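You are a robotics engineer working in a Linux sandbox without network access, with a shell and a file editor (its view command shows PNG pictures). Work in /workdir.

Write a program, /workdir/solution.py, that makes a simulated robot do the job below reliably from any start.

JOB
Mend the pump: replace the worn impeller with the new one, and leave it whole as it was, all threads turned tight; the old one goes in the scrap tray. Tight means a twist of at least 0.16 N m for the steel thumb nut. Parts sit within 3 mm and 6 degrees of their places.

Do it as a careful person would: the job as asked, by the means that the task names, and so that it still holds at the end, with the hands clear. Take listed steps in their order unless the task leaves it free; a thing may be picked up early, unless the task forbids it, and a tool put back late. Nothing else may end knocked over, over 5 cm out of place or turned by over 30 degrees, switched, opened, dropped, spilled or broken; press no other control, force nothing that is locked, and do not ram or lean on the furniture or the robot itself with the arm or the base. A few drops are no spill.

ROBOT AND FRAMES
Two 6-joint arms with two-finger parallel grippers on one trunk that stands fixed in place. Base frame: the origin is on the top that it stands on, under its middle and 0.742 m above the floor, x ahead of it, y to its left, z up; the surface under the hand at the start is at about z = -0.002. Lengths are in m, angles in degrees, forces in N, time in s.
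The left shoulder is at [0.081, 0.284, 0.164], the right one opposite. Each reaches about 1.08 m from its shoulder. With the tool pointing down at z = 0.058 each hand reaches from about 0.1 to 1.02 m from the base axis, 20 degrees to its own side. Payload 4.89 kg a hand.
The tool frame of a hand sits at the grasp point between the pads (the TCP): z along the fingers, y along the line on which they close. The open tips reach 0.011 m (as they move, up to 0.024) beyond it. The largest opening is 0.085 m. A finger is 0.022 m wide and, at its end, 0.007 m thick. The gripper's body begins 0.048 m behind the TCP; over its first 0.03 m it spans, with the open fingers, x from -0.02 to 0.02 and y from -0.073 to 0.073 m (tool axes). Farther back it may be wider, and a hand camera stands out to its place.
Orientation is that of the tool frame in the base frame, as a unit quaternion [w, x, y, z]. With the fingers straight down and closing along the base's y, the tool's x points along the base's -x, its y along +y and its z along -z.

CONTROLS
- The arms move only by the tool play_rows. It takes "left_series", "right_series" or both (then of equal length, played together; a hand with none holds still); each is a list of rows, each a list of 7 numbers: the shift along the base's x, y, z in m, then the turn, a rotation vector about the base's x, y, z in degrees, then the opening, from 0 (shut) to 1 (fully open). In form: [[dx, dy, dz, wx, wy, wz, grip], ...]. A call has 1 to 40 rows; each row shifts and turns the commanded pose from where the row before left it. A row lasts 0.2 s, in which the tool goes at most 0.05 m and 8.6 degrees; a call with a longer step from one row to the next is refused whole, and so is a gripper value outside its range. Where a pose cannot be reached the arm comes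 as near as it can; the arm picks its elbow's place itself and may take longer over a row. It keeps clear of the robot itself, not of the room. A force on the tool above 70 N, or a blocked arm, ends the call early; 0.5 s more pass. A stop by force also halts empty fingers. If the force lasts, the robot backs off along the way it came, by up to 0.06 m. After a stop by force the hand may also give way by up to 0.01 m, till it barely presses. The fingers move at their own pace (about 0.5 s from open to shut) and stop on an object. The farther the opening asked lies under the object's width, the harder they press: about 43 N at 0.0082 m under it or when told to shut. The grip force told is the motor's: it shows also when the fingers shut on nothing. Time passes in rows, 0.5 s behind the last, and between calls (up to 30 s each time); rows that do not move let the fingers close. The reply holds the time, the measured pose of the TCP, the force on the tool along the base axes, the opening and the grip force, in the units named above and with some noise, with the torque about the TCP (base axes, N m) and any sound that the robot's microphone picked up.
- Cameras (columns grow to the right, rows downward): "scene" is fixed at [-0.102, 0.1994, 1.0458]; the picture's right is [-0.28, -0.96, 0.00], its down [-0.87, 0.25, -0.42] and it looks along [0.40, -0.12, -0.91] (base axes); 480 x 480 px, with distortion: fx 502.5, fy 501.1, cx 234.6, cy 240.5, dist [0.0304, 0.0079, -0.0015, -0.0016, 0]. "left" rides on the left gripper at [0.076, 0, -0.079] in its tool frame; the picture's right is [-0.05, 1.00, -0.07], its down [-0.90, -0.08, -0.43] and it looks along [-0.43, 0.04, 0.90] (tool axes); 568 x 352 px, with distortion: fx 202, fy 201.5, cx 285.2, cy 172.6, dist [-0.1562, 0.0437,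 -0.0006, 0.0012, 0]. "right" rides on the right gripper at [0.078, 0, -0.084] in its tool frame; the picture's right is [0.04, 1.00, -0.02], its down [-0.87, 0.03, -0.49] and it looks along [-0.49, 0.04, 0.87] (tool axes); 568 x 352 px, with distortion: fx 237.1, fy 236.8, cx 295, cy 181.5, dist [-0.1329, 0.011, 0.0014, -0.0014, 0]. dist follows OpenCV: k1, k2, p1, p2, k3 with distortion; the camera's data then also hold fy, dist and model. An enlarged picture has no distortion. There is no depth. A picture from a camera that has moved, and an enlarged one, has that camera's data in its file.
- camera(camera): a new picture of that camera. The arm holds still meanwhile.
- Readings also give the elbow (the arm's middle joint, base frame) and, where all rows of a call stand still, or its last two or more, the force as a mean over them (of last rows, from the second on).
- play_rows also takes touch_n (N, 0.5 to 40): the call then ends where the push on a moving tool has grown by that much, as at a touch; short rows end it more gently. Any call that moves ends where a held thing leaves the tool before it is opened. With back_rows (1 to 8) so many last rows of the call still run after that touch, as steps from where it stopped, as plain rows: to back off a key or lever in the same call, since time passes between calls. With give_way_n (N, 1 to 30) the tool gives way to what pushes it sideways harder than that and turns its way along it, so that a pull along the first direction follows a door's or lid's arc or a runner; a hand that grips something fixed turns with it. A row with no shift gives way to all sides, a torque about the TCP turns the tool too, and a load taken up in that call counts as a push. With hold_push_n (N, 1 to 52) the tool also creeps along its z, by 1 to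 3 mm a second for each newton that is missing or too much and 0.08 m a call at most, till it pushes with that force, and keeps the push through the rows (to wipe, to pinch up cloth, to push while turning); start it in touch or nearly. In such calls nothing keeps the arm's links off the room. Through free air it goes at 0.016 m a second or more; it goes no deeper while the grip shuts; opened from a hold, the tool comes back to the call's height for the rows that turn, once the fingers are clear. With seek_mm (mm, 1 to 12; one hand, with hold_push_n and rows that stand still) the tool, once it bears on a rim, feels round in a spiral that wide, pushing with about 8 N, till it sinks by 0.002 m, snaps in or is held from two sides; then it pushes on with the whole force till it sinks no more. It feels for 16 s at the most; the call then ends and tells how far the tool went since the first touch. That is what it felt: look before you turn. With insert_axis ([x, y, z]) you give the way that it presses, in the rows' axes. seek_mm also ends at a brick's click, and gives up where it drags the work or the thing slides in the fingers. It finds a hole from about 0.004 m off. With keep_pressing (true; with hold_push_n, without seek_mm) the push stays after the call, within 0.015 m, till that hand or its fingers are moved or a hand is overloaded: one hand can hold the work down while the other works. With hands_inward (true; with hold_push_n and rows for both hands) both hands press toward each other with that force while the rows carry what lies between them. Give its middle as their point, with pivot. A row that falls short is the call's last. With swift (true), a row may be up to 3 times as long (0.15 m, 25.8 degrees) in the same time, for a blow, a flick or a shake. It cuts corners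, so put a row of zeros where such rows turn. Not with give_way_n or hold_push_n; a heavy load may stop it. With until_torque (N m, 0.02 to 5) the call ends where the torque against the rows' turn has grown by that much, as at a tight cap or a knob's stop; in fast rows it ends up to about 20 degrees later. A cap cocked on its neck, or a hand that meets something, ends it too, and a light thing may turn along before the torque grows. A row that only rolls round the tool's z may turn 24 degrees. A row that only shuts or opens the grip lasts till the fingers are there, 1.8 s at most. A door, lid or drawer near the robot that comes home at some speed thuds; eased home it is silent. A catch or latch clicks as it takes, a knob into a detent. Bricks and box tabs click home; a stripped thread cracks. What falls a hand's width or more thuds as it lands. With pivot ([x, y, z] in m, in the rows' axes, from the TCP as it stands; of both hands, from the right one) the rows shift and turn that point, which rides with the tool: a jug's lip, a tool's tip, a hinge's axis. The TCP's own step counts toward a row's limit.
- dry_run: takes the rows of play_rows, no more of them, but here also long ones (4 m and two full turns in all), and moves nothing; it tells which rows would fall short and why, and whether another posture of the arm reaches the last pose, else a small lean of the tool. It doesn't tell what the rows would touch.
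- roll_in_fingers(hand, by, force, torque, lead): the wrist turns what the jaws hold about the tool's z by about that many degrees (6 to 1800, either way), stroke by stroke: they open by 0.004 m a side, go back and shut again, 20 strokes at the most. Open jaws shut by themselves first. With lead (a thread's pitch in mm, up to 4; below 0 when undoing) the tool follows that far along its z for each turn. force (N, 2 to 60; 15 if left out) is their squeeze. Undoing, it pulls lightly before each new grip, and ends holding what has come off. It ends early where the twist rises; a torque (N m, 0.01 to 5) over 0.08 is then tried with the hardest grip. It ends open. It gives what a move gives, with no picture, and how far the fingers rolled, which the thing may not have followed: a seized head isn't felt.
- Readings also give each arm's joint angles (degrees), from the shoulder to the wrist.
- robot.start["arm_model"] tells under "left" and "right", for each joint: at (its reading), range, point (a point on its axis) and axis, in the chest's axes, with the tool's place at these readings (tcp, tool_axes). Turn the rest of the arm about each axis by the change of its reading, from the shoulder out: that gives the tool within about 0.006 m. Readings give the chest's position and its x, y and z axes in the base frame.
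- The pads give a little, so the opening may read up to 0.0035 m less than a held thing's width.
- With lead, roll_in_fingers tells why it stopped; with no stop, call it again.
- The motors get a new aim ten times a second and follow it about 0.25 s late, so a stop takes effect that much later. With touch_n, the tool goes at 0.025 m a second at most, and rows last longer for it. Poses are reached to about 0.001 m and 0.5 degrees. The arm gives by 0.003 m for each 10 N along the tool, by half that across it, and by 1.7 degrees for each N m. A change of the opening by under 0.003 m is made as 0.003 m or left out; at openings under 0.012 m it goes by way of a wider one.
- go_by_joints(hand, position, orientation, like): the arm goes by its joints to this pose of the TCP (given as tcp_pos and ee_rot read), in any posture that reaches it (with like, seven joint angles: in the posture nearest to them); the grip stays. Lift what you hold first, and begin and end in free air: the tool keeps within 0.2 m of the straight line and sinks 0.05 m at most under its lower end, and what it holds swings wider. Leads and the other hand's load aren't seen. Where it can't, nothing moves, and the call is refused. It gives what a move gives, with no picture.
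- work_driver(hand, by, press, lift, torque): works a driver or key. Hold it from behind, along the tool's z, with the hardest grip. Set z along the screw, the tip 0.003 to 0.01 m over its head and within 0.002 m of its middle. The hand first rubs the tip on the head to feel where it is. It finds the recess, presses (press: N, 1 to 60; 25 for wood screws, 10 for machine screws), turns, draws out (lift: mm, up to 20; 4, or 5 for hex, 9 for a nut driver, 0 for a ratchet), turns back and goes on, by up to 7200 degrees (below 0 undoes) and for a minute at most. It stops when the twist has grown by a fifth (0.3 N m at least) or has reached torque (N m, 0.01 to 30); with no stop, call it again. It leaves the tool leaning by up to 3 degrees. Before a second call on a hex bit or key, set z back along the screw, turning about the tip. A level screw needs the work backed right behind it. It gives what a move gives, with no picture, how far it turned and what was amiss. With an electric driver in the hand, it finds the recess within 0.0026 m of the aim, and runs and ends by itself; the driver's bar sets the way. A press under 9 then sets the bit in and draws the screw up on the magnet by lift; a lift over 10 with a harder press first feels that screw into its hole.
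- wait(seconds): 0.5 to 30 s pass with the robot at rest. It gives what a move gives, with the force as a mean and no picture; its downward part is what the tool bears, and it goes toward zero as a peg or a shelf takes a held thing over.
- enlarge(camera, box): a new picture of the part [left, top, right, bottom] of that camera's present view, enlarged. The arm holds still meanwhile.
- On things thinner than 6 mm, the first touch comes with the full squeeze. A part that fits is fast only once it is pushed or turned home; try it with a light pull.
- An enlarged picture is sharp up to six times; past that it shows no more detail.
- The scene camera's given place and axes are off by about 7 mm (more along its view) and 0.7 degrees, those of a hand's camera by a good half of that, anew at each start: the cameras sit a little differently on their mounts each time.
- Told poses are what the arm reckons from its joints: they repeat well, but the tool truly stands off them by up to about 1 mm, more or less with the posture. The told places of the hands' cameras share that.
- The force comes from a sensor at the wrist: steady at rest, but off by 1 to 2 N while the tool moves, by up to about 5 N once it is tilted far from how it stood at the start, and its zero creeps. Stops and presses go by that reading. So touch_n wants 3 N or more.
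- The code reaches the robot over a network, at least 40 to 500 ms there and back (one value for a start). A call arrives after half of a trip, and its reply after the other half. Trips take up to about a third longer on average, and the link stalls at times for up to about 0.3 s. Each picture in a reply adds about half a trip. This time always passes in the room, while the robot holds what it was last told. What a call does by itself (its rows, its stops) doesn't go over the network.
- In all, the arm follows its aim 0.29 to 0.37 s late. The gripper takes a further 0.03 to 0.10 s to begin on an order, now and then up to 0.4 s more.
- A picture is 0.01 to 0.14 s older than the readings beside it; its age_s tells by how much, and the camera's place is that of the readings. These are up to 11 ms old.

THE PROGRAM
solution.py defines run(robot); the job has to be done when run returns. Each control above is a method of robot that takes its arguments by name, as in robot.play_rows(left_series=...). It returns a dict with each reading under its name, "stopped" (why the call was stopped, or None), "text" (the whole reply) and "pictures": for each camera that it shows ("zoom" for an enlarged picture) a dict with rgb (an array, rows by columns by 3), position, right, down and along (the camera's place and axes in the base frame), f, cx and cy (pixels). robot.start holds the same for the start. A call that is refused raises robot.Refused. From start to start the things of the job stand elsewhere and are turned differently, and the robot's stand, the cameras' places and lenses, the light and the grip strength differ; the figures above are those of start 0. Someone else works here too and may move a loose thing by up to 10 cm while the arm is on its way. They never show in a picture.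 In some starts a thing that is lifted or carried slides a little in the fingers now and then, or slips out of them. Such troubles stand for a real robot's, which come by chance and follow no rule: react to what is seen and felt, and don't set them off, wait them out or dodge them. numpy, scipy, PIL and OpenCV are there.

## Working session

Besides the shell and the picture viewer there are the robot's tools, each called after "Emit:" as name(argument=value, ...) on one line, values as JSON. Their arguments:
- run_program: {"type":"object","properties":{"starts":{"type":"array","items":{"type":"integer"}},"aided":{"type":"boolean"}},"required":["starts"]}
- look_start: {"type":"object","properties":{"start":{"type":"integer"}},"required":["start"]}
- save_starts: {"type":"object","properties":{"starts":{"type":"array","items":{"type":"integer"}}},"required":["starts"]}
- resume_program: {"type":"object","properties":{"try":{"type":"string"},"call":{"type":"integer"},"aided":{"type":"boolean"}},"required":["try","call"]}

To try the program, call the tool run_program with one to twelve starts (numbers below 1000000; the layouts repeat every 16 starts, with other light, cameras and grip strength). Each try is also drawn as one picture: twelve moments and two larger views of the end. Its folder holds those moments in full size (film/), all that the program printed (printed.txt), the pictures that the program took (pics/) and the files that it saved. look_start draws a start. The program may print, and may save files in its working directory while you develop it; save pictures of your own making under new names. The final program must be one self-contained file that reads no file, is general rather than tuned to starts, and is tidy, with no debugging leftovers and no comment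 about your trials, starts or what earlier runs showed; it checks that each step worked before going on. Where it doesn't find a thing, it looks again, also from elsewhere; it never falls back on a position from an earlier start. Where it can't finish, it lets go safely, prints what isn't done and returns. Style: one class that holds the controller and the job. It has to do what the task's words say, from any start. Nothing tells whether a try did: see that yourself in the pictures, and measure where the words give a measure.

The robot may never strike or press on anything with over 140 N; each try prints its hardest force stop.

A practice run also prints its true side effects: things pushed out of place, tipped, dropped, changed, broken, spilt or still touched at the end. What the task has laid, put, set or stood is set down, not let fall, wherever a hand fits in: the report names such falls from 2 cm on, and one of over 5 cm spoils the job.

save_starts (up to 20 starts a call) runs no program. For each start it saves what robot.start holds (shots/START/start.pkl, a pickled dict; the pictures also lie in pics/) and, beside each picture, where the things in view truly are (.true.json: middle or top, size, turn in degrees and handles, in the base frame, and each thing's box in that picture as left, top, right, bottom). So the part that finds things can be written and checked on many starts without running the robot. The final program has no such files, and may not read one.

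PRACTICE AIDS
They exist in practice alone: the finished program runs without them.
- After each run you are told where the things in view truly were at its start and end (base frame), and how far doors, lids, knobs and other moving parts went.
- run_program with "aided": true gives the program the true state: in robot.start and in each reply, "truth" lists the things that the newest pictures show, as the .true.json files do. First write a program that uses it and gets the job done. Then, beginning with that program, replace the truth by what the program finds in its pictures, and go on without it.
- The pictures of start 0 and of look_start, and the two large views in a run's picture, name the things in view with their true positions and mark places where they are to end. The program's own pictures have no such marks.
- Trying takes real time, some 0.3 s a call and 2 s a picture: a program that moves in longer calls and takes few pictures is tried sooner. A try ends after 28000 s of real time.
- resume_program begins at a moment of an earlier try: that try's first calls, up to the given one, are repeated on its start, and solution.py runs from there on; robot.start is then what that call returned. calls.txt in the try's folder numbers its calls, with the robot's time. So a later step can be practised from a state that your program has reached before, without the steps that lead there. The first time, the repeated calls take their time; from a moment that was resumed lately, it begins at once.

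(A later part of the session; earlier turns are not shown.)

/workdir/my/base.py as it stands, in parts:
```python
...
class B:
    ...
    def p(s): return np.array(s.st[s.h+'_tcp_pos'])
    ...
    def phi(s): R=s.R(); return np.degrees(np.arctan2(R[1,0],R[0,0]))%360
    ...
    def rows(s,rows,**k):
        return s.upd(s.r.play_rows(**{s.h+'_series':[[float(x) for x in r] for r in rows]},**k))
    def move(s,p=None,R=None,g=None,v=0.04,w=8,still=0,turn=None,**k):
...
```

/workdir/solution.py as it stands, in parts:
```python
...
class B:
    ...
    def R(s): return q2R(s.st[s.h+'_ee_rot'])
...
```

Emit:
resume_program(try="runs/009_start0", call=212, aided=true)

```text
start 0: the program ran to its end; ended at 915 s after 42 calls; force stops 0; side effects: the hand isn't clear of dp housing; picture: runs/010_start0/film.png
truly, at the start (base frame, m): new impeller middle [0.278, 0.082, 0.005], turned -20.0 degrees; pump housing middle [0.188, 0.055, 0.1], turned -93.0 degrees; steel thumb nut middle [0.24, 0.053, 0.115], turned 50.0 degrees; steel thumb nut middle [0.163, 0.102, 0.114], turned -93.0 degrees; steel thumb nut middle [0.159, 0.011, 0.115], turned -76.0 degrees; worn impeller middle [0.187, 0.055, 0.077], turned -93.0 degrees; scrap top [0.105, -0.167, 0.002], turned -174.0 degrees; leaflet middle [0.48, 0.113, 0.122], turned -86.0 degrees
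truly, at the end (base frame, m): new impeller middle [0.187, 0.055, 0.077], turned -34.0 degrees; pump housing middle [0.187, 0.055, 0.1], turned -93.0 degrees; shaft cap middle [0.187, 0.055, 0.092], turned -99.0 degrees; steel thumb nut middle [0.24, 0.053, 0.114], turned -179.0 degrees; steel thumb nut middle [0.163, 0.102, 0.118], turned 77.0 degrees; steel thumb nut middle [0.159, 0.011, 0.118], turned 66.0 degrees; worn impeller middle [0.106, -0.167, 0.009], turned -93.0 degrees; scrap top [0.105, -0.167, 0.002], turned -174.0 degrees; leaflet middle [0.48, 0.113, 0.122], turned -86.0 degrees; scrap tray middle [0.105, -0.167, 0.013], turned -174.0 degrees
 in row 31 : the force on the tool changed by as much as was asked']
    pump housing [([0.188, 0.055, 0.1], -93.0, 0)]
push t 746.0 p [0.1876, 0.055, 0.139] phi 236.8 F [-1.3, 1.0, 12.7] Tz -0.1 o 0.0292 g 42.9 []
    pump housing [([0.188, 0.054, 0.1], -92.0, 0)]
    steel thumb nut [([0.301, -0.078, 0.005], -120.0, 0), ([0.163, 0.102, 0.118], 77.0, 0), ([0.159, 0.011, 0.118], 66.0, 0)]
grip t 758.4 p [0.3007, -0.0776, 0.0236] phi 236.8 F [-0.1, 0.4, 0.4] Tz 0.02 o 0.0216 g 43.0 []
    steel thumb nut [([0.24, 0.053, 0.134], -121.0, 0), ([0.163, 0.102, 0.118], 77.0, 0), ([0.159, 0.011, 0.118], 66.0, 0)]
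dn t 768.4 p [0.2397, 0.0527, 0.1348] phi 236.8 F [-0.1, 0.1, 0.7] Tz 0.02 o 0.0213 g 43.0 ['stopped in row 20 : the force on the tool changed by as much as was asked']
    steel thumb nut [([0.24, 0.053, 0.118], -123.0, 0), ([0.163, 0.102, 0.118], 77.0, 0), ([0.159, 0.011, 0.118], 66.0, 0)]
seek t 771.8 p [0.2397, 0.0526, 0.1348] phi 236.8 F [0.6, 1.4, 1.3] Tz 0.02 o 0.0213 g 43.3 ['the right tool went since the first touch: [-0.0001, -0.0001, 0.0]', 'stopped in row 8 : it sank and bears again, or is held from two sides']
roll t 832.4 p [0.24, 0.053, 0.1315] phi 86.4 F [-0.5, 0.5, -0.1] Tz 0.02 o 0.0325 g 0.0 ['fingers rolled: 1050.0', 'strokes: 7']
    steel thumb nut [([0.24, 0.053, 0.116], -94.0, 0), ([0.163, 0.102, 0.118], 77.0, 0), ([0.159, 0.011, 0.118], 66.0, 0)]
roll t 900.9 p [0.2399, 0.0529, 0.1312] phi 246.7 F [0.4, 0.8, 0.4] Tz 0.02 o 0.0328 g 0.1 ['fingers rolled: 794.0', 'strokes: 7', 'stopped: the twist at the wrist rose to the torque asked for']
    steel thumb nut [([0.24, 0.053, 0.114], -177.0, 0), ([0.163, 0.102, 0.118], 77.0, 0), ([0.159, 0.011, 0.118], 66.0, 0)]
free t 902.7 p [0.2399, 0.0528, 0.1312] phi 250.0 F [-0.4, 0.4, 0.9] Tz 0.02 o 0.0219 g 42.5 []
grip t 904.1 p [0.2399, 0.0528, 0.1312] phi 250.2 F [-0.6, 0.4, 0.1] Tz -0.01 o 0.0219 g 42.7 []
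tw t 905.8 p [0.2399, 0.0528, 0.1312] phi 248.4 F [-0.4, 0.9, 0.2] Tz 0.21 o 0.0219 g 42.9 []
tw t 907.6 p [0.2399, 0.053, 0.1312] phi 247.0 F [0.4, 0.5, 0.9] Tz 0.21 o 0.0219 g 43.3 []
tw t 909.4 p [0.2398, 0.0527, 0.1312] phi 244.8 F [-0.1, -0.2, 0.2] Tz 0.46 o 0.0219 g 42.8 []
tw t 911.1 p [0.2397, 0.0525, 0.1312] phi 243.1 F [0.0, 0.4, -0.3] Tz 0.44 o 0.0224 g 42.5 []
tw t 912.9 p [0.2394, 0.0524, 0.131] phi 240.8 F [-0.7, -0.1, 0.2] Tz 0.34 o 0.0224 g 43.1 []
    steel thumb nut [([0.24, 0.053, 0.114], -179.0, 0), ([0.163, 0.102, 0.118], 77.0, 0), ([0.159, 0.011, 0.118], 66.0, 0)]
```

```bash
cd /workdir && d=$(ls -d runs/* | tail -1); head -15 $d/printed.txt | cut -c1-330; tail -1 $d/calls.txt
```

```text
    pump housing [([0.331, -0.288, 0.033], -93.0, 0)]
grip t 729.8 p [0.331, -0.2877, 0.0723] phi 237.0 F [0.2, 0.4, 0.2] Tz 0.03 o 0.0292 g 43.1 []
    pump housing [([0.188, 0.054, 0.141], -93.0, 0)]
dn t 743.4 p [0.1876, 0.0551, 0.1391] phi 236.9 F [0.1, 0.4, 1.0] Tz 0.02 o 0.0292 g 42.8 ['stopped in row 31 : the force on the tool changed by as much as was asked']
    pump housing [([0.188, 0.055, 0.1], -93.0, 0)]
push t 746.0 p [0.1876, 0.055, 0.139] phi 236.8 F [-1.3, 1.0, 12.7] Tz -0.1 o 0.0292 g 42.9 []
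    pump housing [([0.188, 0.054, 0.1], -92.0, 0)]
    steel thumb nut [([0.301, -0.078, 0.005], -120.0, 0), ([0.163, 0.102, 0.118], 77.0, 0), ([0.159, 0.011, 0.118], 66.0, 0)]
grip t 758.4 p [0.3007, -0.0776, 0.0236] phi 236.8 F [-0.1, 0.4, 0.4] Tz 0.02 o 0.0216 g 43.0 []
    steel thumb nut [([0.24, 0.053, 0.134], -121.0, 0), ([0.163, 0.102, 0.118], 77.0, 0), ([0.159, 0.011, 0.118], 66.0, 0)]
dn t 768.4 p [0.2397, 0.0527, 0.1348] phi 236.8 F [-0.1, 0.1, 0.7] Tz 0.02 o 0.0213 g 43.0 ['stopped in row 20 : the force on the tool changed by as much as was asked']
    steel thumb nut [([0.24, 0.053, 0.118], -123.0, 0), ([0.163, 0.102, 0.118], 77.0, 0), ([0.159, 0.011, 0.118], 66.0, 0)]
seek t 771.8 p [0.2397, 0.0526, 0.1348] phi 236.8 F [0.6, 1.4, 1.3] Tz 0.02 o 0.0213 g 43.3 ['the right tool went since the first touch: [-0.0001, -0.0001, 0.0]', 'stopped in row 8 : it sank and bears again, or is held from two sides']
roll t 832.4 p [0.24, 0.053, 0.1315] phi 86.4 F [-0.5, 0.5, -0.1] Tz 0.02 o 0.0325 g 0.0 ['fingers rolled: 1050.0', 'strokes: 7']
    steel thumb nut [([0.24, 0.053, 0.116], -94.0, 0), ([0.163, 0.102, 0.118], 77.0, 0), ([0.159, 0.011, 0.118], 66.0, 0)]
254 914.7 s play_rows
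```

```bash
cd /workdir && cat > my/e.py <<'E'
def run(robot):
    b=B(robot)
    p0=b.p()
    b.move([0.25,-0.1,0.36],turn=90,still=2); 
    cmd=np.array([0.25,-0.1,0.36])
    e=lambda: print(np.round((b.p()-cmd)*1e3,1),round(b.phi(),2),end=' | ')
    e()
    for d in [[0,0,0]]*2+[[.0002,0,0]]*4+[[-.0002,0,0]]*4+[[0,.0005,0]]*2+[[0,0,-.01]]*4+[[0,0,0]]*2+[[0,0,.01]]*2:
        b.rows([d+[0,0,0,1]]); cmd+=d; e()
    print()
    for k in range(3):
        r=robot.camera(camera='right'); print(r['pictures']['right']['position'],r['pictures']['right']['along'],list(r))
    for tgt in ([0.02,0.128],[0.129,0.04],[0.08,0],[0.012,-0.21],[0.129,0.187],[0.19,-0.4]):
        r=robot.dry_run(right_series=[[tgt[0]-cmd[0],tgt[1]-cmd[1],0.2-cmd[2],0,0,0,0.6],[0,0,-0.176,0,0,0,0.6]])
        print(tgt,r['stopped'],r['text'])
    print(r)
E
cat my/base.py my/e.py > solution.py
```

```text
(no output)
```

Emit:
run_program(starts=[0], aided=true)

```text
start 0: the program ran to its end; ended at 25 s after 30 calls; force stops 0; side effects: none; picture: runs/011_start0/film.png
truly, at the start (base frame, m): new impeller middle [0.278, 0.082, 0.005], turned -20.0 degrees; pump housing middle [0.188, 0.055, 0.1], turned -93.0 degrees; steel thumb nut middle [0.24, 0.053, 0.115], turned 50.0 degrees; steel thumb nut middle [0.163, 0.102, 0.114], turned -93.0 degrees; steel thumb nut middle [0.159, 0.011, 0.115], turned -76.0 degrees; worn impeller middle [0.187, 0.055, 0.077], turned -93.0 degrees; scrap top [0.105, -0.167, 0.002], turned -174.0 degrees; leaflet middle [0.48, 0.113, 0.122], turned -86.0 degrees
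truly, at the end (base frame, m): new impeller middle [0.278, 0.082, 0.005], turned -20.0 degrees; pump housing middle [0.188, 0.055, 0.1], turned -93.0 degrees; steel thumb nut middle [0.24, 0.053, 0.115], turned 50.0 degrees; steel thumb nut middle [0.163, 0.102, 0.114], turned -93.0 degrees; steel thumb nut middle [0.159, 0.011, 0.115], turned -76.0 degrees; worn impeller middle [0.187, 0.055, 0.077], turned -93.0 degrees; scrap top [0.105, -0.167, 0.002], turned -174.0 degrees; scrap tray middle [0.105, -0.167, 0.013], turned -174.0 degrees; leaflet middle [0.48, 0.113, 0.122], turned -86.0 degrees
all short: row 2 (row 2: the arm would meet the robot's body; short by 0.094 m and 0.0 degrees; no clear posture reaches the last pose from here)
[0.012, -0.21] None right hand would fall short: row 2 (row 2: the arm would meet the robot's body; short by 0.062 m and 0.0 degrees; no clear posture reaches the last pose from here; it does with the tool turned by [-11.0, -11.0, 0.0] degrees about the base axes)
[0.129, 0.187] None right hand would fall short: row 1, 2 (row 1: the arm would meet the other arm; short by 0.005 m and 0.0 degrees; no clear posture reaches the last pose from here; it does with the tool turned by [11.0, 11.0, 0.0] degrees about the base axes)
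[0.19, -0.4] None right hand would fall short: row 1, 2 (row 1: the arm would meet the robot's body; short by 0.086 m and 0.0 degrees; no clear posture reaches the last pose from here)
{'stopped': None, 'text': "right hand would fall short: row 1, 2 (row 1: the arm would meet the robot's body; short by 0.086 m and 0.0 degrees; no clear posture reaches the last pose from here)", 'right hand would fall short': "row 1, 2 (row 1: the arm would meet the robot's body; short by 0.086 m and 0.0 degrees; no clear posture reaches the last pose from here)", 'truth': [{'name': 'new impeller', 'centre': [0.278, 0.082, 0.005], 'size': [0.043, 0.043, 0.015], 'yaw': -20.0, 'tilt': 0, 'foot_top_z': [-0.002, 0.013]}, {'name': 'pump housing', 'centre': [0.188, 0.055, 0.1], 'size': [0.12, 0.125, 0.071], 'yaw': -93.0, 'tilt': 0, 'foot_top_z': [0.065, 0.135]}, {'name': 'steel thumb nut', 'centre': [0.24, 0.053, 0.115], 'size': [0.023, 0.021, 0.013], 'yaw': 50.0, 'tilt': 0, 'foot_top_z': [0.108, 0.122]}, {'name': 'steel thumb nut', 'centre': [0.163, 0.102, 0.114], 'size': [0.023, 0.021, 0.013], 'yaw': -93.0, 'tilt': 0, 'foot_top_z': [0.107, 0.12]}, {'name': 'steel thumb nut', 'centre': [0.159, 0.011, 0.115], 'size': [0.023, 0.021, 0.013], 'yaw': -76.0, 'tilt': 0, 'foot_top_z': [0.108, 0.121]}, {'name': 'worn impeller', 'centre': [0.187, 0.055, 0.077], 'size': [0.043, 0.043, 0.015], 'yaw': -93.0, 'tilt': 0, 'foot_top_z': [0.069, 0.085]}, {'name': 'scrap', 'top': [0.105, -0.167, 0.002], 'size': [0.116, 0.096], 'yaw': -174.0}, {'name': 'scrap tray', 'centre': [0.105, -0.167, 0.013], 'size': [0.13, 0.11, 0.03], 'yaw': -174.0, 'tilt': 0, 'foot_top_z': [-0.002, 0.028]}, {'name': 'leaflet', 'centre': [0.48, 0.113, 0.122], 'size': [0.393, 0.18, 0.249], 'yaw': -86.0, 'tilt': 0, 'foot_top_z': [-0.002, 0.246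]}], 'pictures': {}}
```

```bash
cd /workdir && d=$(ls -d runs/* | tail -1); head -c 2600 $d/printed.txt
```

```text
[ 0.2  0.7 -0.5] 270.0 | [ 0.4  0.7 -0.5] 270.0 | [ 0.3  0.7 -0.5] 270.0 | [ 0.1  0.7 -0.5] 270.0 | [ 0.   0.7 -0.5] 270.0 | [-0.3  0.7 -0.5] 270.0 | [-0.5  0.7 -0.5] 270.0 | [-0.2  0.7 -0.5] 270.0 | [ 0.   0.7 -0.5] 270.0 | [ 0.1  0.7 -0.5] 270.0 | [ 0.3  0.7 -0.5] 270.0 | [ 0.4  0.2 -0.5] 270.0 | [ 0.5  0.8 -0.4] 270.0 | [-0.2  0.1  0. ] 270.0 | [-0.4  0.4 -0.2] 270.0 | [0.1 0.5 0.1] 270.0 | [-0.1  0.5  0. ] 270.0 | [-0.1  0.5  0. ] 270.0 | [-0.1  0.5  0. ] 270.0 | [-0.1  0.5  0. ] 270.0 | [-0.1  0.4 -0.7] 270.0 | 
[ 0.2485 -0.1776  0.4241] [-0.0416  0.489  -0.8713] ['stopped', 'text', 'taken', 'truth', 'pictures']
[ 0.2485 -0.1776  0.4241] [-0.0417  0.4889 -0.8713] ['stopped', 'text', 'taken', 'truth', 'pictures']
[ 0.2486 -0.1776  0.4241] [-0.0417  0.4888 -0.8714] ['stopped', 'text', 'taken', 'truth', 'pictures']
[0.02, 0.128] None right hand would fall short: row 2 (row 2: the arm would meet the robot's body; short by 0.081 m and 0.0 degrees; no clear posture reaches the last pose from here; it does with the tool turned by [0.0, 15.0, 0.0] degrees about the base axes)
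[0.129, 0.04] None every row is in reach
[0.08, 0] None right hand would fall short: row 2 (row 2: the arm would meet the robot's body; short by 0.094 m and 0.0 degrees; no clear posture reaches the last pose from here)
[0.012, -0.21] None right hand would fall short: row 2 (row 2: the arm would meet the robot's body; short by 0.062 m and 0.0 degrees; no clear posture reaches the last pose from here; it does with the tool turned by [-11.0, -11.0, 0.0] degrees about the base axes)
[0.129, 0.187] None right hand would fall short: row 1, 2 (row 1: the arm would meet the other arm; short by 0.005 m and 0.0 degrees; no clear posture reaches the last pose from here; it does with the tool turned by [11.0, 11.0, 0.0] degrees about the base axes)
[0.19, -0.4] None right hand would fall short: row 1, 2 (row 1: the arm would meet the robot's body; short by 0.086 m and 0.0 degrees; no clear posture reaches the last pose from here)
{'stopped': None, 'text': "right hand would fall short: row 1, 2 (row 1: the arm would meet the robot's body; short by 0.086 m and 0.0 degrees; no clear posture reaches the last pose from here)", 'right hand would fall short': "row 1, 2 (row 1: the arm would meet the robot's body; short by 0.086 m and 0.0 degrees; no clear posture reaches the last pose from here)", 'truth': [{'name': 'new impeller', 'centre': [0.278, 0.082, 0.005], 'size': [0.043, 0.043, 0.015], 'yaw': -20.0, 'tilt': 0, 'foot_top_z': [-0.002, 0.013]}, {'name': 'pump housing', 'centre': [0.188, 0.055, 0.1
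```

```bash
cd /workdir && cat > my/c1.py <<'E'
import numpy as np, cv2, pickle
from scipy.spatial.transform import Rotation
def axes_of(pose):
    c, s = np.cos(np.radians(pose[3])), np.sin(np.radians(pose[3]))
    upright = np.array([[c, s, 0], [s, -c, 0], [0, 0, -1.0]])
    return Rotation.from_rotvec([pose[4], pose[5], 0], degrees=True).as_matrix() @ upright
def pose_at(p,yaw,nod=0):
    a=np.radians(yaw)
    return np.array([*p,yaw,nod*np.sin(a),-nod*np.cos(a)],float)
def project(pic,P):
    d=np.asarray(P)-pic['position'];z=d@pic['along'];x=d@pic['right']/z;y=d@pic['down']/z
    k=pic.get('dist',np.zeros(5));r2=x*x+y*y;m=1+k[0]*r2+k[1]*r2*r2
    return np.stack([pic['cx']+pic['f']*x*m,pic['cy']+pic.get('fy',pic['f'])*y*m],-1)
class J:
    def __init__(s,robot):
        s.r=robot;s.st=dict(robot.start);s.log=[];s.T={};s.upd(robot.start)
        s.aim={h:pose_at(s.st[h+'_tcp_pos'],180) for h in('left','right')};s.g={'left':1.,'right':1.}
        p=robot.start['pictures']['right'];R=axes_of(s.aim['right'])
        s.lens=p;s.cp=R.T@(p['position']-s.aim['right'][:3]);s.cR={k:R.T@p[k] for k in('right','down','along')}
    def upd(s,r):
        s.st.update(r); d={}
        for o in r.get('truth',[]): d.setdefault(o['name'],[]).append(o)
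        for k,v in d.items():
            if len(v)>=len(s.T.get(k,[])): s.T[k]=v
        return r
    def go(s,pose,h='right',v=0.045,still=2,**k):
        a=s.aim[h];d=pose-a
        n=int(max(1,np.ceil(np.linalg.norm(d[:3])/v),np.ceil((abs(d[3])+np.linalg.norm(d[4:]))/8.3)))
        P=[a+d*i/n for i in range(n+1)]+[pose]*still
        rows=[[*map(float,(q-p)[:3]),*map(float,Rotation.from_matrix(axes_of(q)@axes_of(p).T).as_rotvec(degrees=True)),s.g[h]] for p,q in zip(P,P[1:])]
        for i in range(0,len(rows),40):
            r=s.upd(s.r.play_rows(**{h+'_series':rows[i:i+40]},**k))
            if r['stopped']: break
        s.aim[h]=pose.copy()
        e=np.linalg.norm(np.array(s.st[h+'_tcp_pos'])-pose[:3])
        if r['stopped']: s.aim[h][:3]=s.st[h+'_tcp_pos']
        if not k and (r['stopped'] or e>0.003): print('SHORT',h,pose,e,r['stopped'])
        return r
    def keep(s,tag,pic):
        pic=dict(pic);pic['rgb']=cv2.imencode('.png',pic['rgb'])[1]
        s.log.append(dict(tag=tag,pic=pic,tcp=s.st['right_tcp_pos'],quat=s.st['right_ee_rot'],aim=s.aim['right'].copy(),q=s.st['right_joint angles'],ql=s.st['left_joint angles']))
    def cam(s,tag): s.keep(tag,s.upd(s.r.camera(camera='right'))['pictures']['right'])
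    def zoom(s,tag,P,rad):
        a=s.aim['right'];R=axes_of(a)
        pic=dict(s.lens,position=a[:3]+R@s.cp,**{k:R@v for k,v in s.cR.items()})
        t=np.linspace(0,6.28,16);uv=project(pic,np.array(P)+rad*np.c_[np.cos(t),np.sin(t),0*t])
        H,W=pic['rgb'].shape[:2]
        lo=np.clip(uv.min(0),0,[W-20,H-20]);hi=np.clip(uv.max(0),20,[W,H])
        s.keep(tag,s.upd(s.r.enlarge(camera='right',box=[int(x) for x in (*lo,*hi)]))['pictures']['zoom'])
    def from_cam(s,C,yaw,nod):
        p=pose_at(C,yaw,nod);p[:3]-=axes_of(p)@s.cp;return p
def run(robot):
    j=J(robot)
    l=j.aim['left'].copy();l[2]=0.44;j.go(l,'left',still=0);j.go(pose_at([0.42,0.42,0.44],180),'left',still=0)
    r=j.aim['right'].copy();r[2]=0.40;j.go(r,still=0)
    for x,y,yaw,nod in [(0.36,-0.34,270,25),(0.30,-0.25,270,5),(0.18,-0.12,270,15),(0.32,-0.08,270,10),(0.32,0.1,270,10),(0.17,0.1,270,10),(0.2,0.1,360,0)]:
        j.go(pose_at([x,y,0.38],yaw,nod)); j.cam('survey')
    P=np.array(j.T['pump housing'][0]['centre']);top=j.T['pump housing'][0]['foot_top_z'][1];C=P+[0,0,0.015]
    j.go(j.from_cam(C+[0,0,0.3],270,15)); j.zoom('pump',C,0.085)
    j.go(j.from_cam(C+[0,0,0.18],240,25)); j.zoom('pump',C,0.075)
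    for yaw in (210,300,390):
        j.go(pose_at([*P[:2],top+0.05],yaw)); j.zoom('pump',C,0.075)
    for yaw in (390,300,210):
        j.go(pose_at([*P[:2],top+0.18],yaw)); j.zoom('pump',C,0.075)
    feel=[]
    for o in j.T['steel thumb nut']:
        N=np.array(o['centre']);N[2]=o['foot_top_z'][1]
        j.g['right']=0.42
        j.go(pose_at([*N[:2],top+0.04],240));j.zoom('nut',N,0.018)
        for yaw in (240,330):
            j.go(pose_at(N+[0,0,0.014],yaw),v=0.008,still=4);f0=j.st['right_force'];j.zoom('nutopen',N,0.018)
            j.g['right']=0;j.go(j.aim['right'],still=2);j.go(j.aim['right'],still=4)
            feel.append((N,yaw,f0,j.st['right_force'],j.st['right_tcp_pos'],j.st['right_opening']));j.zoom('nutgrip',N,0.018)
            j.g['right']=0.42;j.go(j.aim['right'])
        j.go(pose_at([*N[:2],top+0.04],330));j.zoom('nut',N,0.018)
    j.g['right']=0.1;j.go(j.aim['right']);j.go(pose_at(N+[0,0,0.03],330),v=0.01);j.go(pose_at(N+[0,0,0.018],330),v=0.0006,touch_n=4)
    touch=(N,j.st['right_tcp_pos'],j.st['right_force'],j.st['right_opening'])
    j.go(pose_at([*N[:2],0.22],330));j.g['right']=1
    N=np.array(j.T['new impeller'][0]['centre'])
    j.go(pose_at([max(N[0],0.15),N[1],0.22],270));j.zoom('new',N,0.04)
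    j.go(pose_at([max(N[0],0.15),N[1],0.22],350));j.zoom('new',N,0.04)
    pickle.dump(dict(log=j.log,T=j.T,feel=feel,touch=touch),open('d.pkl','wb'))
E
cp my/c1.py solution.py
```

```text
(no output)
```

Emit:
run_program(starts=[0,1,2,3,4,6,7,9,12,13,14,15], aided=true)

```text
start 0: the program ran to its end; ended at 130 s after 89 calls; force stops 0; side effects: none; picture: runs/012_start0/film.png
truly, at the start (base frame, m): new impeller middle [0.278, 0.082, 0.005], turned -20.0 degrees; pump housing middle [0.188, 0.055, 0.1], turned -93.0 degrees; steel thumb nut middle [0.24, 0.053, 0.115], turned 50.0 degrees; steel thumb nut middle [0.163, 0.102, 0.114], turned -93.0 degrees; steel thumb nut middle [0.159, 0.011, 0.115], turned -76.0 degrees; worn impeller middle [0.187, 0.055, 0.077], turned -93.0 degrees; scrap top [0.105, -0.167, 0.002], turned -174.0 degrees; leaflet middle [0.48, 0.113, 0.122], turned -86.0 degrees
truly, at the end (base frame, m): new impeller middle [0.278, 0.082, 0.005], turned -20.0 degrees; pump housing middle [0.188, 0.055, 0.1], turned -93.0 degrees; steel thumb nut middle [0.24, 0.053, 0.115], turned 50.0 degrees; steel thumb nut middle [0.163, 0.102, 0.114], turned -92.0 degrees; steel thumb nut middle [0.159, 0.011, 0.115], turned -76.0 degrees; worn impeller middle [0.187, 0.055, 0.077], turned -93.0 degrees; scrap top [0.105, -0.167, 0.002], turned -174.0 degrees; leaflet middle [0.48, 0.113, 0.122], turned -86.0 degrees; scrap tray middle [0.105, -0.167, 0.013], turned -174.0 degrees

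start 1: the program ran to its end; ended at 126 s after 89 calls; force stops 0; side effects: none; picture: runs/012_start1/film.png
truly, at the start (base frame, m): new impeller middle [0.348, 0.12, 0.004], turned 42.0 degrees; pump housing middle [0.189, 0.136, 0.1], turned -93.0 degrees; shaft cap middle [0.188, 0.136, 0.092], turned -93.0 degrees; steel thumb nut middle [0.242, 0.132, 0.114], turned -93.0 degrees; steel thumb nut middle [0.164, 0.184, 0.114], turned -93.0 degrees; steel thumb nut middle [0.159, 0.091, 0.114], turned -93.0 degrees; worn impeller middle [0.188, 0.136, 0.077], turned -93.0 degrees; scrap top [0.055, -0.148, 0.001], turned -54.0 degrees; leaflet middle [0.525, 0.164, 0.139], turned -96.0 degrees
truly, at the end (base frame, m): new impeller middle [0.348, 0.12, 0.004], turned 42.0 degrees; pump housing middle [0.189, 0.136, 0.1], turned -93.0 degrees; shaft cap middle [0.188, 0.136, 0.092], turned -93.0 degrees; steel thumb nut middle [0.242, 0.132, 0.114], turned -93.0 degrees; steel thumb nut middle [0.164, 0.184, 0.114], turned -93.0 degrees; steel thumb nut middle [0.159, 0.091, 0.114], turned -93.0 degrees; worn impeller middle [0.188, 0.136, 0.077], turned -93.0 degrees; scrap top [0.055, -0.148, 0.001], turned -54.0 degrees; leaflet middle [0.525, 0.164, 0.139], turned -96.0 degrees
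SHORT right [ 1.64e-01  1.84e-01  1.76e-01  2.40e+02 -0.00e+00 -0.00e+00] 0.013887404365107244 None
SHORT right [ 1.64e-01  1.84e-01  1.35e-01  2.40e+02 -0.00e+00 -0.00e+00] 0.04202404073860579 None
SHORT right [ 1.64e-01  1.84e-01  1.35e-01  2.40e+02 -0.00e+00 -0.00e+00] 0.04192982232254267 None
SHORT right [ 1.64e-01  1.84e-01  1.35e-01  2.40e+02 -0.00e+00 -0.00e+00] 0.04192982232254267 None
SHORT right [ 1.64e-01  1.84e-01  1.35e-01  2.40e+02 -0.00e+00 -0.00e+00] 0.04183563074700797 None
SHORT right [ 1.64e-01  1.84e-01  1.35e-01  3.30e+02 -0.00e+00  0.00e+00] 0.04250376453915582 None
SHORT right [ 1.64e-01  1.84e-01  1.35e-01  3.30e+02 -0.00e+00  0.00e+00] 0.042409432912973485 None
SHORT right [ 1.64e-01  1.84e-01  1.35e-01  3.30e+02 -0.00e+00  0.00e+00] 0.04242841029310429 None
SHORT right [ 1.64e-01  1.84e-01  1.35e-01  3.30e+02 -0.00e+00  0.00e+00] 0.042409432912973485 None
SHORT right [ 1.64e-01  1.84e-01  1.76e-01  3.30e+02 -0.00e+00  0.00e+00] 0.04257358335869788 None
SHORT right [ 1.59e-01  9.10e-02  1.76e-01  2.40e+02 -0.00e+00 -0.00e+00] 0.042638480273105406 None
SHORT right [ 1.59e-01  9.10e-02  1.35e-01  2.40e+02 -0.00e+00 -0.00e+00] 0.04203094098399416 None
SHORT right [ 1.59e-01  9.10e-02  1.35e-01  2.40e+02 -0.00e+00 -0.00e+00] 0.04203094098399416 None
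SHORT right [ 1.59e-01  9.10e-02  1.35e-01  2.40e+02 -0.00e+00 -0.00e+00] 0.04203094098399416 None
SHORT right [ 1.59e-01  9.10e-02  1.35e-01  2.40e+02 -0.00e+00 -0.00e+00] 0.04203094098399416 None
SHORT right [ 1.59e-01  9.10e-02  1.35e-01  3.30e+02 -0.00e+00  0.00e+00] 0.04184256206304771 None
SHORT right [ 1.59e-01  9.10e-02  1.35e-01  3.30e+02 -0.00e+00  0.00e+00] 0.04184256206304771 None
SHORT right [ 1.59e-01  9.10e-02  1.35e-01  3.30e+02 -0.00e+00  0.00e+00] 0.04186896225129062 None
SHORT right [ 1.59e-01  9.10e-02  1.35e-01  3.30e+02 -0.00e+00  0.00e+00] 0.04186896225129062 None
SHORT right [ 1.59e-01  9.10e-02  1.76e-01  3.30e+02 -0.00e+00  0.00e+00] 0.042638480273105406 None
SHORT right [ 1.59e-01  9.10e-02  1.76e-01  3.30e+02 -0.00e+00  0.00e+00] 0.04254421229732662 None
SHORT right [ 1.59e-01  9.10e-02  1.51e-01  3.30e+02 -0.00e+00  0.00e+00] 0.042869569626950994 None
SHORT right [ 1.59e-01  9.10e-02  2.20e-01  3.30e+02 -0.00e+00  0.00e+00] 0.042036412787011215 None
SHORT right [ 3.48e-01  1.20e-01  2.20e-01  2.70e+02 -0.00e+00 -0.00e+00] 0.04174841314349562 None
SHORT right [ 3.48e-01  1.20e-01  2.20e-01  3.50e+02 -0.00e+00  0.00e+00] 0.041533841623428 None

start 2: the program ran to its end; ended at 134 s after 89 calls; force stops 0; side effects: none; picture: runs/012_start2/film.png
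truly, at the start (base frame, m): new impeller middle [0.306, -0.07, 0.007], turned 92.0 degrees; pump housing middle [0.202, 0.042, 0.1], turned -94.0 degrees; shaft cap middle [0.202, 0.042, 0.092], turned -94.0 degrees; steel thumb nut middle [0.253, 0.038, 0.115], turned 126.0 degrees; steel thumb nut middle [0.179, 0.089, 0.114], turned -94.0 degrees; steel thumb nut middle [0.172, -0.001, 0.114], turned 114.0 degrees; worn impeller middle [0.202, 0.042, 0.078], turned -94.0 degrees; scrap top [0.138, -0.171, 0.004], turned -97.0 degrees; leaflet middle [0.498, -0.001, 0.141], turned -92.0 degrees
truly, at the end (base frame, m): new impeller middle [0.306, -0.07, 0.007], turned 92.0 degrees; pump housing middle [0.202, 0.042, 0.1], turned -94.0 degrees; shaft cap middle [0.202, 0.042, 0.092], turned -94.0 degrees; steel thumb nut middle [0.253, 0.038, 0.115], turned 129.0 degrees; steel thumb nut middle [0.179, 0.089, 0.114], turned -94.0 degrees; steel thumb nut middle [0.172, -0.001, 0.114], turned 114.0 degrees; worn impeller middle [0.202, 0.042, 0.078], turned -94.0 degrees; scrap top [0.138, -0.171, 0.004], turned -97.0 degrees; leaflet middle [0.498, -0.001, 0.141], turned -92.0 degrees; scrap tray middle [0.138, -0.171, 0.015], turned -97.0 degrees

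start 3: the program ran to its end; ended at 114 s after 89 calls; force stops 0; side effects: none; picture: runs/012_start3/film.png
truly, at the start (base frame, m): new impeller middle [0.022, 0.128, 0.001], turned -16.0 degrees; pump housing middle [0.176, 0.151, 0.099], turned -87.0 degrees; steel thumb nut middle [0.23, 0.154, 0.114], turned 35.0 degrees; steel thumb nut middle [0.145, 0.197, 0.114], turned 16.0 degrees; steel thumb nut middle [0.151, 0.102, 0.114], turned -87.0 degrees; scrap top [0.169, -0.069, -0.003], turned 19.0 degrees; leaflet middle [0.496, 0.168, 0.132], turned -91.0 degrees
truly, at the end (base frame, m): new impeller middle [0.022, 0.128, 0.001], turned -16.0 degrees; pump housing middle [0.176, 0.151, 0.099], turned -87.0 degrees; shaft cap middle [0.175, 0.151, 0.091], turned -87.0 degrees; steel thumb nut middle [0.23, 0.154, 0.114], turned 35.0 degrees; steel thumb nut middle [0.145, 0.197, 0.114], turned 16.0 degrees; steel thumb nut middle [0.151, 0.102, 0.114], turned -87.0 degrees; worn impeller middle [0.175, 0.151, 0.075], turned -87.0 degrees; scrap top [0.169, -0.069, -0.003], turned 19.0 degrees; scrap tray middle [0.169, -0.069, 0.008], turned 19.0 degrees; leaflet middle [0.496, 0.168, 0.132], turned -91.0 degrees
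e+00] 0.0704649558291212 None
SHORT right [ 1.45e-01  1.97e-01  1.76e-01  2.40e+02 -0.00e+00 -0.00e+00] 0.06387002426803985 None
SHORT right [ 1.45e-01  1.97e-01  1.35e-01  2.40e+02 -0.00e+00 -0.00e+00] 0.09356569884311239 None
SHORT right [ 1.45e-01  1.97e-01  1.35e-01  2.40e+02 -0.00e+00 -0.00e+00] 0.09357034786725975 None
SHORT right [ 1.45e-01  1.97e-01  1.35e-01  2.40e+02 -0.00e+00 -0.00e+00] 0.09357034786725975 None
SHORT right [ 1.45e-01  1.97e-01  1.35e-01  2.40e+02 -0.00e+00 -0.00e+00] 0.09357034786725975 None
SHORT right [ 1.45e-01  1.97e-01  1.35e-01  3.30e+02 -0.00e+00  0.00e+00] 0.09330348332189961 None
SHORT right [ 1.45e-01  1.97e-01  1.35e-01  3.30e+02 -0.00e+00  0.00e+00] 0.09339084537576474 None
SHORT right [ 1.45e-01  1.97e-01  1.35e-01  3.30e+02 -0.00e+00  0.00e+00] 0.09343928510000489 None
SHORT right [ 1.45e-01  1.97e-01  1.35e-01  3.30e+02 -0.00e+00  0.00e+00] 0.09335196837774766 None
SHORT right [ 1.45e-01  1.97e-01  1.76e-01  3.30e+02 -0.00e+00  0.00e+00] 0.0608567169669873 None
SHORT right [ 1.51e-01  1.02e-01  1.76e-01  2.40e+02 -0.00e+00 -0.00e+00] 0.06038393826175963 None
SHORT right [ 1.51e-01  1.02e-01  1.34e-01  2.40e+02 -0.00e+00 -0.00e+00] 0.06067264622546143 None
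SHORT right [ 1.51e-01  1.02e-01  1.34e-01  2.40e+02 -0.00e+00 -0.00e+00] 0.06073977280168243 None
SHORT right [ 1.51e-01  1.02e-01  1.34e-01  2.40e+02 -0.00e+00 -0.00e+00] 0.06067264622546143 None
SHORT right [ 1.51e-01  1.02e-01  1.34e-01  2.40e+02 -0.00e+00 -0.00e+00] 0.06067264622546143 None
SHORT right [ 1.51e-01  1.02e-01  1.34e-01  3.30e+02 -0.00e+00  0.00e+00] 0.06050082644063633 None
SHORT right [ 1.51e-01  1.02e-01  1.34e-01  3.30e+02 -0.00e+00  0.00e+00] 0.0604342618057009 None
SHORT right [ 1.51e-01  1.02e-01  1.34e-01  3.30e+02 -0.00e+00  0.00e+00] 0.0604342618057009 None
SHORT right [ 1.51e-01  1.02e-01  1.34e-01  3.30e+02 -0.00e+00  0.00e+00] 0.0604342618057009 None
SHORT right [ 1.51e-01  1.02e-01  1.76e-01  3.30e+02 -0.00e+00  0.00e+00] 0.06067956822522715 None
SHORT right [ 1.51e-01  1.02e-01  1.76e-01  3.30e+02 -0.00e+00  0.00e+00] 0.06061270493881623 None
SHORT right [ 1.51e-01  1.02e-01  1.50e-01  3.30e+02 -0.00e+00  0.00e+00] 0.060449731182198 None
SHORT right [ 1.51e-01  1.02e-01  2.20e-01  3.30e+02 -0.00e+00  0.00e+00] 0.060346168063929284 None
SHORT right [ 1.50e-01  1.28e-01  2.20e-01  2.70e+02 -0.00e+00 -0.00e+00] 0.06010166387047868 None
SHORT right [ 1.50e-01  1.28e-01  2.20e-01  3.50e+02 -0.00e+00  0.00e+00] 0.06085532022756925 None

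start 4: the program ran to its end; ended at 124 s after 89 calls; force stops 0; side effects: none; picture: runs/012_start4/film.png
truly, at the start (base frame, m): new impeller middle [0.219, -0.209, 0.004], turned -141.0 degrees; pump housing middle [0.174, -0.08, 0.112], turned -94.0 degrees; steel thumb nut middle [0.233, -0.084, 0.13], turned -92.0 degrees; steel thumb nut middle [0.147, -0.025, 0.129], turned -179.0 degrees; steel thumb nut middle [0.14, -0.129, 0.128], turned -94.0 degrees; scrap top [0.012, -0.21, 0.0], turned -94.0 degrees; leaflet middle [0.433, -0.144, 0.121], turned -92.0 degrees
truly, at the end (base frame, m): new impeller middle [0.219, -0.209, 0.004], turned -141.0 degrees; pump housing middle [0.174, -0.08, 0.112], turned -94.0 degrees; steel thumb nut middle [0.233, -0.084, 0.13], turned -92.0 degrees; steel thumb nut middle [0.147, -0.025, 0.129], turned -178.0 degrees; steel thumb nut middle [0.14, -0.129, 0.128], turned -94.0 degrees; scrap top [0.012, -0.21, 0.0], turned -94.0 degrees; leaflet middle [0.433, -0.144, 0.121], turned -92.0 degrees; scrap tray middle [0.012, -0.21, 0.011], turned -94.0 degrees

start 6: the program ran to its end; ended at 134 s after 89 calls; force stops 0; side effects: none; picture: runs/012_start6/film.png
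truly, at the start (base frame, m): new impeller middle [0.129, 0.04, 0.004], turned -167.0 degrees; pump housing middle [0.201, 0.099, 0.097], turned -95.0 degrees; steel thumb nut middle [0.253, 0.094, 0.112], turned 179.0 degrees; steel thumb nut middle [0.179, 0.147, 0.111], turned -95.0 degrees; steel thumb nut middle [0.171, 0.056, 0.112], turned 108.0 degrees; scrap top [0.105, -0.118, 0.0], turned -1.0 degrees; leaflet middle [0.53, 0.129, 0.137], turned -105.0 degrees
truly, at the end (base frame, m): new impeller middle [0.129, 0.04, 0.004], turned -167.0 degrees; pump housing middle [0.201, 0.099, 0.097], turned -95.0 degrees; steel thumb nut middle [0.253, 0.094, 0.112], turned 180.0 degrees; steel thumb nut middle [0.179, 0.147, 0.111], turned -95.0 degrees; steel thumb nut middle [0.171, 0.056, 0.112], turned 109.0 degrees; worn impeller middle [0.201, 0.099, 0.075], turned -95.0 degrees; scrap top [0.105, -0.118, 0.0], turned -1.0 degrees; scrap tray middle [0.105, -0.118, 0.011], turned -1.0 degrees; leaflet middle [0.53, 0.129, 0.137], turned -105.0 degrees

start 7: the program ran to its end; ended at 121 s after 89 calls; force stops 0; side effects: none; picture: runs/012_start7/film.png
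truly, at the start (base frame, m): new impeller middle [0.243, -0.177, 0.004], turned -14.0 degrees; pump housing middle [0.158, -0.114, 0.109], turned -88.0 degrees; steel thumb nut middle [0.216, -0.111, 0.126], turned 170.0 degrees; steel thumb nut middle [0.127, -0.065, 0.124], turned -88.0 degrees; steel thumb nut middle [0.131, -0.166, 0.126], turned 170.0 degrees; scrap top [0.281, -0.406, 0.0], turned 23.0 degrees; leaflet middle [0.412, -0.034, 0.121], turned -76.0 degrees; scrap tray middle [0.281, -0.406, 0.011], turned 23.0 degrees
truly, at the end (base frame, m): new impeller middle [0.243, -0.177, 0.004], turned -14.0 degrees; pump housing middle [0.158, -0.114, 0.109], turned -88.0 degrees; steel thumb nut middle [0.216, -0.111, 0.126], turned 170.0 degrees; steel thumb nut middle [0.127, -0.065, 0.124], turned -87.0 degrees; steel thumb nut middle [0.131, -0.166, 0.126], turned 170.0 degrees; scrap top [0.281, -0.406, 0.0], turned 23.0 degrees; leaflet middle [0.412, -0.034, 0.121], turned -76.0 degrees; scrap tray middle [0.281, -0.406, 0.011], turned 23.0 degrees

start 9: the program ran to its end; ended at 132 s after 89 calls; force stops 0; side effects: none; picture: runs/012_start9/film.png
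truly, at the start (base frame, m): pump housing middle [0.182, 0.03, 0.105], turned -87.0 degrees; steel thumb nut middle [0.149, 0.079, 0.121], turned -86.0 degrees; steel thumb nut middle [0.155, -0.022, 0.121], turned 69.0 degrees; scrap top [0.228, -0.176, -0.004], turned -125.0 degrees; leaflet middle [0.473, -0.03, 0.132], turned -86.0 degrees
truly, at the end (base frame, m): new impeller middle [0.193, 0.15, 0.001], turned -62.0 degrees; pump housing middle [0.182, 0.03, 0.105], turned -87.0 degrees; steel thumb nut middle [0.239, 0.034, 0.122], turned -139.0 degrees; steel thumb nut middle [0.149, 0.079, 0.121], turned -85.0 degrees; steel thumb nut middle [0.155, -0.022, 0.121], turned 69.0 degrees; scrap top [0.228, -0.176, -0.004], turned -125.0 degrees; leaflet middle [0.473, -0.03, 0.132], turned -86.0 degrees; scrap tray middle [0.228, -0.176, 0.007], turned -125.0 degrees

start 12: the program ran to its end; ended at 125 s after 89 calls; force stops 0; side effects: none; picture: runs/012_start12/film.png
truly, at the start (base frame, m): new impeller middle [0.326, -0.085, 0.002], turned 108.0 degrees; pump housing middle [0.19, 0.078, 0.099], turned -90.0 degrees; steel thumb nut middle [0.244, 0.078, 0.113], turned -90.0 degrees; steel thumb nut middle [0.163, 0.125, 0.114], turned -91.0 degrees; steel thumb nut middle [0.162, 0.031, 0.114], turned -32.0 degrees; worn impeller middle [0.19, 0.078, 0.076], turned -90.0 degrees; scrap top [0.131, -0.143, -0.002], turned -78.0 degrees; leaflet middle [0.512, 0.037, 0.133], turned -88.0 degrees
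truly, at the end (base frame, m): new impeller middle [0.326, -0.085, 0.002], turned 108.0 degrees; pump housing middle [0.19, 0.078, 0.099], turned -90.0 degrees; steel thumb nut middle [0.244, 0.078, 0.113], turned -90.0 degrees; steel thumb nut middle [0.163, 0.125, 0.114], turned -91.0 degrees; steel thumb nut middle [0.162, 0.031, 0.114], turned -32.0 degrees; worn impeller middle [0.19, 0.078, 0.076], turned -90.0 degrees; scrap top [0.131, -0.143, -0.002], turned -78.0 degrees; leaflet middle [0.512, 0.037, 0.133], turned -88.0 degrees; scrap tray middle [0.131, -0.143, 0.009], turned -78.0 degrees

start 13: the program ran to its end; ended at 151 s after 89 calls; force stops 0; side effects: none; picture: runs/012_start13/film.png
truly, at the start (base frame, m): new impeller middle [0.224, -0.044, 0.001], turned 139.0 degrees; pump housing middle [0.161, 0.084, 0.098], turned -95.0 degrees; steel thumb nut middle [0.214, 0.08, 0.113], turned -157.0 degrees; steel thumb nut middle [0.137, 0.134, 0.114], turned 36.0 degrees; steel thumb nut middle [0.129, 0.04, 0.113], turned 23.0 degrees; scrap top [0.149, -0.159, -0.003], turned -38.0 degrees; leaflet middle [0.409, -0.047, 0.136], turned -103.0 degrees; scrap tray middle [0.149, -0.159, 0.008], turned -38.0 degrees
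truly, at the end (base frame, m): new impeller middle [0.224, -0.044, 0.001], turned 139.0 degrees; pump housing middle [0.161, 0.084, 0.098], turned -95.0 degrees; steel thumb nut middle [0.214, 0.08, 0.113], turned -157.0 degrees; steel thumb nut middle [0.137, 0.134, 0.114], turned 37.0 degrees; steel thumb nut middle [0.129, 0.04, 0.113], turned 23.0 degrees; scrap top [0.149, -0.159, -0.003], turned -38.0 degrees; leaflet middle [0.409, -0.047, 0.136], turned -103.0 degrees; scrap tray middle [0.149, -0.159, 0.008], turned -38.0 degrees

start 14: the program ran to its end; ended at 155 s after 89 calls; force stops 0; side effects: none; picture: runs/012_start14/film.png
truly, at the start (base frame, m): new impeller middle [0.312, 0.061, -0.001], turned -102.0 degrees; pump housing middle [0.21, 0.136, 0.097], turned -96.0 degrees; steel thumb nut middle [0.264, 0.13, 0.112], turned 74.0 degrees; steel thumb nut middle [0.187, 0.186, 0.111], turned -96.0 degrees; steel thumb nut middle [0.177, 0.092, 0.112], turned 25.0 degrees; scrap top [0.304, -0.176, -0.005], turned -88.0 degrees; leaflet middle [0.483, 0.173, 0.118], turned -96.0 degrees; scrap tray middle [0.304, -0.176, 0.006], turned -88.0 degrees
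truly, at the end (base frame, m): new impeller middle [0.312, 0.061, -0.001], turned -102.0 degrees; pump housing middle [0.21, 0.136, 0.097], turned -96.0 degrees; steel thumb nut middle [0.264, 0.13, 0.112], turned 74.0 degrees; steel thumb nut middle [0.187, 0.186, 0.111], turned -96.0 degrees; steel thumb nut middle [0.177, 0.092, 0.112], turned 25.0 degrees; scrap top [0.304, -0.176, -0.005], turned -88.0 degrees; leaflet middle [0.483, 0.173, 0.118], turned -96.0 degrees; scrap tray middle [0.304, -0.176, 0.006], turned -88.0 degrees
SHORT right [ 1.87e-01  1.86e-01  1.74e-01  2.40e+02 -0.00e+00 -0.00e+00] 0.008420807562223468 None
SHORT right [ 1.87e-01  1.86e-01  1.32e-01  2.40e+02 -0.00e+00 -0.00e+00] 0.04227244965695742 None
SHORT right [ 1.87e-01  1.86e-01  1.32e-01  2.40e+02 -0.00e+00 -0.00e+00] 0.04225553218218887 None
SHORT right [ 1.87e-01  1.86e-01  1.32e-01  2.40e+02 -0.00e+00 -0.00e+00] 0.04227244965695742 None
SHORT right [ 1.87e-01  1.86e-01  1.32e-01  2.40e+02 -0.00e+00 -0.00e+00] 0.04227244965695742 None
SHORT right [ 1.87e-01  1.86e-01  1.32e-01  3.30e+02 -0.00e+00  0.00e+00] 0.04205960056871676 None
SHORT right [ 1.87e-01  1.86e-01  1.32e-01  3.30e+02 -0.00e+00  0.00e+00] 0.041961649157296 None
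SHORT right [ 1.87e-01  1.86e-01  1.32e-01  3.30e+02 -0.00e+00  0.00e+00] 0.04205960056871676 None
SHORT right [ 1.87e-01  1.86e-01  1.32e-01  3.30e+02 -0.00e+00  0.00e+00] 0.04205960056871676 None
SHORT right [ 1.87e-01  1.86e-01  1.74e-01  3.30e+02 -0.00e+00  0.00e+00] 0.041906801357297595 None
SHORT right [ 1.77e-01  9.20e-02  1.74e-01  2.40e+02 -0.00e+00 -0.00e+00] 0.041719659634277935 None
SHORT right [ 1.77e-01  9.20e-02  1.32e-01  2.40e+02 -0.00e+00 -0.00e+00] 0.04209477402243657 None
SHORT right [ 1.77e-01  9.20e-02  1.32e-01  2.40e+02 -0.00e+00 -0.00e+00] 0.04199666653438102 None
SHORT right [ 1.77e-01  9.20e-02  1.32e-01  2.40e+02 -0.00e+00 -0.00e+00] 0.04199666653438102 None
SHORT right [ 1.77e-01  9.20e-02  1.32e-01  2.40e+02 -0.00e+00 -0.00e+00] 0.04199666653438102 None
SHORT right [ 1.77e-01  9.20e-02  1.32e-01  3.30e+02 -0.00e+00  0.00e+00] 0.041791506314082516 None
SHORT right [ 1.77e-01  9.20e-02  1.32e-01  3.30e+02 -0.00e+00  0.00e+00] 0.041791506314082516 None
SHORT right [ 1.77e-01  9.20e-02  1.32e-01  3.30e+02 -0.00e+00  0.00e+00] 0.041791506314082516 None
SHORT right [ 1.77e-01  9.20e-02  1.32e-01  3.30e+02 -0.00e+00  0.00e+00] 0.041791506314082516 None
SHORT right [ 1.77e-01  9.20e-02  1.74e-01  3.30e+02 -0.00e+00  0.00e+00] 0.041920997125545555 None
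SHORT right [ 1.77e-01  9.20e-02  1.74e-01  3.30e+02 -0.00e+00  0.00e+00] 0.041724453261846324 None
SHORT right [ 1.77e-01  9.20e-02  1.48e-01  3.30e+02 -0.00e+00  0.00e+00] 0.04144128376389903 None
SHORT right [ 1.77e-01  9.20e-02  2.20e-01  3.30e+02 -0.00e+00  0.00e+00] 0.041065435587608216 None
SHORT right [ 3.12e-01  6.10e-02  2.20e-01  2.70e+02 -0.00e+00 -0.00e+00] 0.04120412600699112 None
SHORT right [ 3.12e-01  6.10e-02  2.20e-01  3.50e+02 -0.00e+00  0.00e+00] 0.041079556959636235 None

start 15: the program ran to its end; ended at 124 s after 89 calls; force stops 0; side effects: none; picture: runs/012_start15/film.png
truly, at the start (base frame, m): new impeller middle [0.129, 0.187, 0.005], turned -61.0 degrees; pump housing middle [0.196, 0.061, 0.1], turned -89.0 degrees; steel thumb nut middle [0.249, 0.062, 0.114], turned -89.0 degrees; steel thumb nut middle [0.168, 0.106, 0.114], turned -89.0 degrees; steel thumb nut middle [0.17, 0.014, 0.115], turned -103.0 degrees; worn impeller middle [0.195, 0.061, 0.077], turned -89.0 degrees; scrap top [0.269, -0.113, 0.001], turned -23.0 degrees; leaflet middle [0.502, 0.182, 0.131], turned -83.0 degrees
truly, at the end (base frame, m): new impeller middle [0.129, 0.187, 0.005], turned -61.0 degrees; pump housing middle [0.196, 0.061, 0.1], turned -89.0 degrees; steel thumb nut middle [0.249, 0.062, 0.114], turned -88.0 degrees; steel thumb nut middle [0.168, 0.106, 0.114], turned -88.0 degrees; steel thumb nut middle [0.17, 0.014, 0.115], turned -103.0 degrees; worn impeller middle [0.195, 0.061, 0.077], turned -89.0 degrees; scrap top [0.269, -0.113, 0.001], turned -23.0 degrees; leaflet middle [0.502, 0.182, 0.131], turned -83.0 degrees; scrap tray middle [0.269, -0.113, 0.012], turned -23.0 degrees
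```

```bash
cd /workdir; ls runs | tail -12; ls $(ls -d runs/* | tail -1); df -h . | tail -1; du -sh runs
```

```text
012_start0
012_start1
012_start12
012_start13
012_start14
012_start15
012_start2
012_start3
012_start4
012_start6
012_start7
012_start9
calls.txt
d.pkl
film
film.png
pics
printed.txt
solution.py
/dev/vda        252G  1.8G   80G   3% /
333M	runs
```

```bash
cd /workdir && cat > my/dev.py <<'E'
import pickle,cv2,numpy as np,glob
np.set_printoptions(precision=4,suppress=True,linewidth=170)
def load(d,name='d.pkl'):
    D=pickle.load(open(f'/workdir/runs/{d}/{name}','rb'))
    for e in D['log']: e['pic']['rgb']=cv2.imdecode(e['pic']['rgb'],1)
    return D
def mont(ims,cols,out='/workdir/my/m.png',scale=1):
    ims=[np.dstack([i]*3) if i.ndim==2 else i for i in ims]
    h=max(i.shape[0] for i in ims);w=max(i.shape[1] for i in ims)
    M=np.zeros(((len(ims)+cols-1)//cols*h,cols*w,3),np.uint8)
    for k,i in enumerate(ims): M[k//cols*h:k//cols*h+i.shape[0],k%cols*w:k%cols*w+i.shape[1]]=i
    if scale!=1: M=cv2.resize(M,None,fx=scale,fy=scale,interpolation=cv2.INTER_AREA)
    cv2.imwrite(out,M[:,:,::-1])
S12=[f'012_start{i}' for i in (0,1,2,3,4,6,7,9,12,13,14,15)]
E
cd my && python3 -c "
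from dev import *
ims=[]
for d in ('012_start3','012_start7','012_start12','012_start6'):
    D=load(d); ims+=[e['pic']['rgb'] for e in D['log'][:8]]
ims=[ims[8*c+r] for r in range(8) for c in range(4)]
mont(ims,4,scale=0.6)
"
```

```text
(no output)
```

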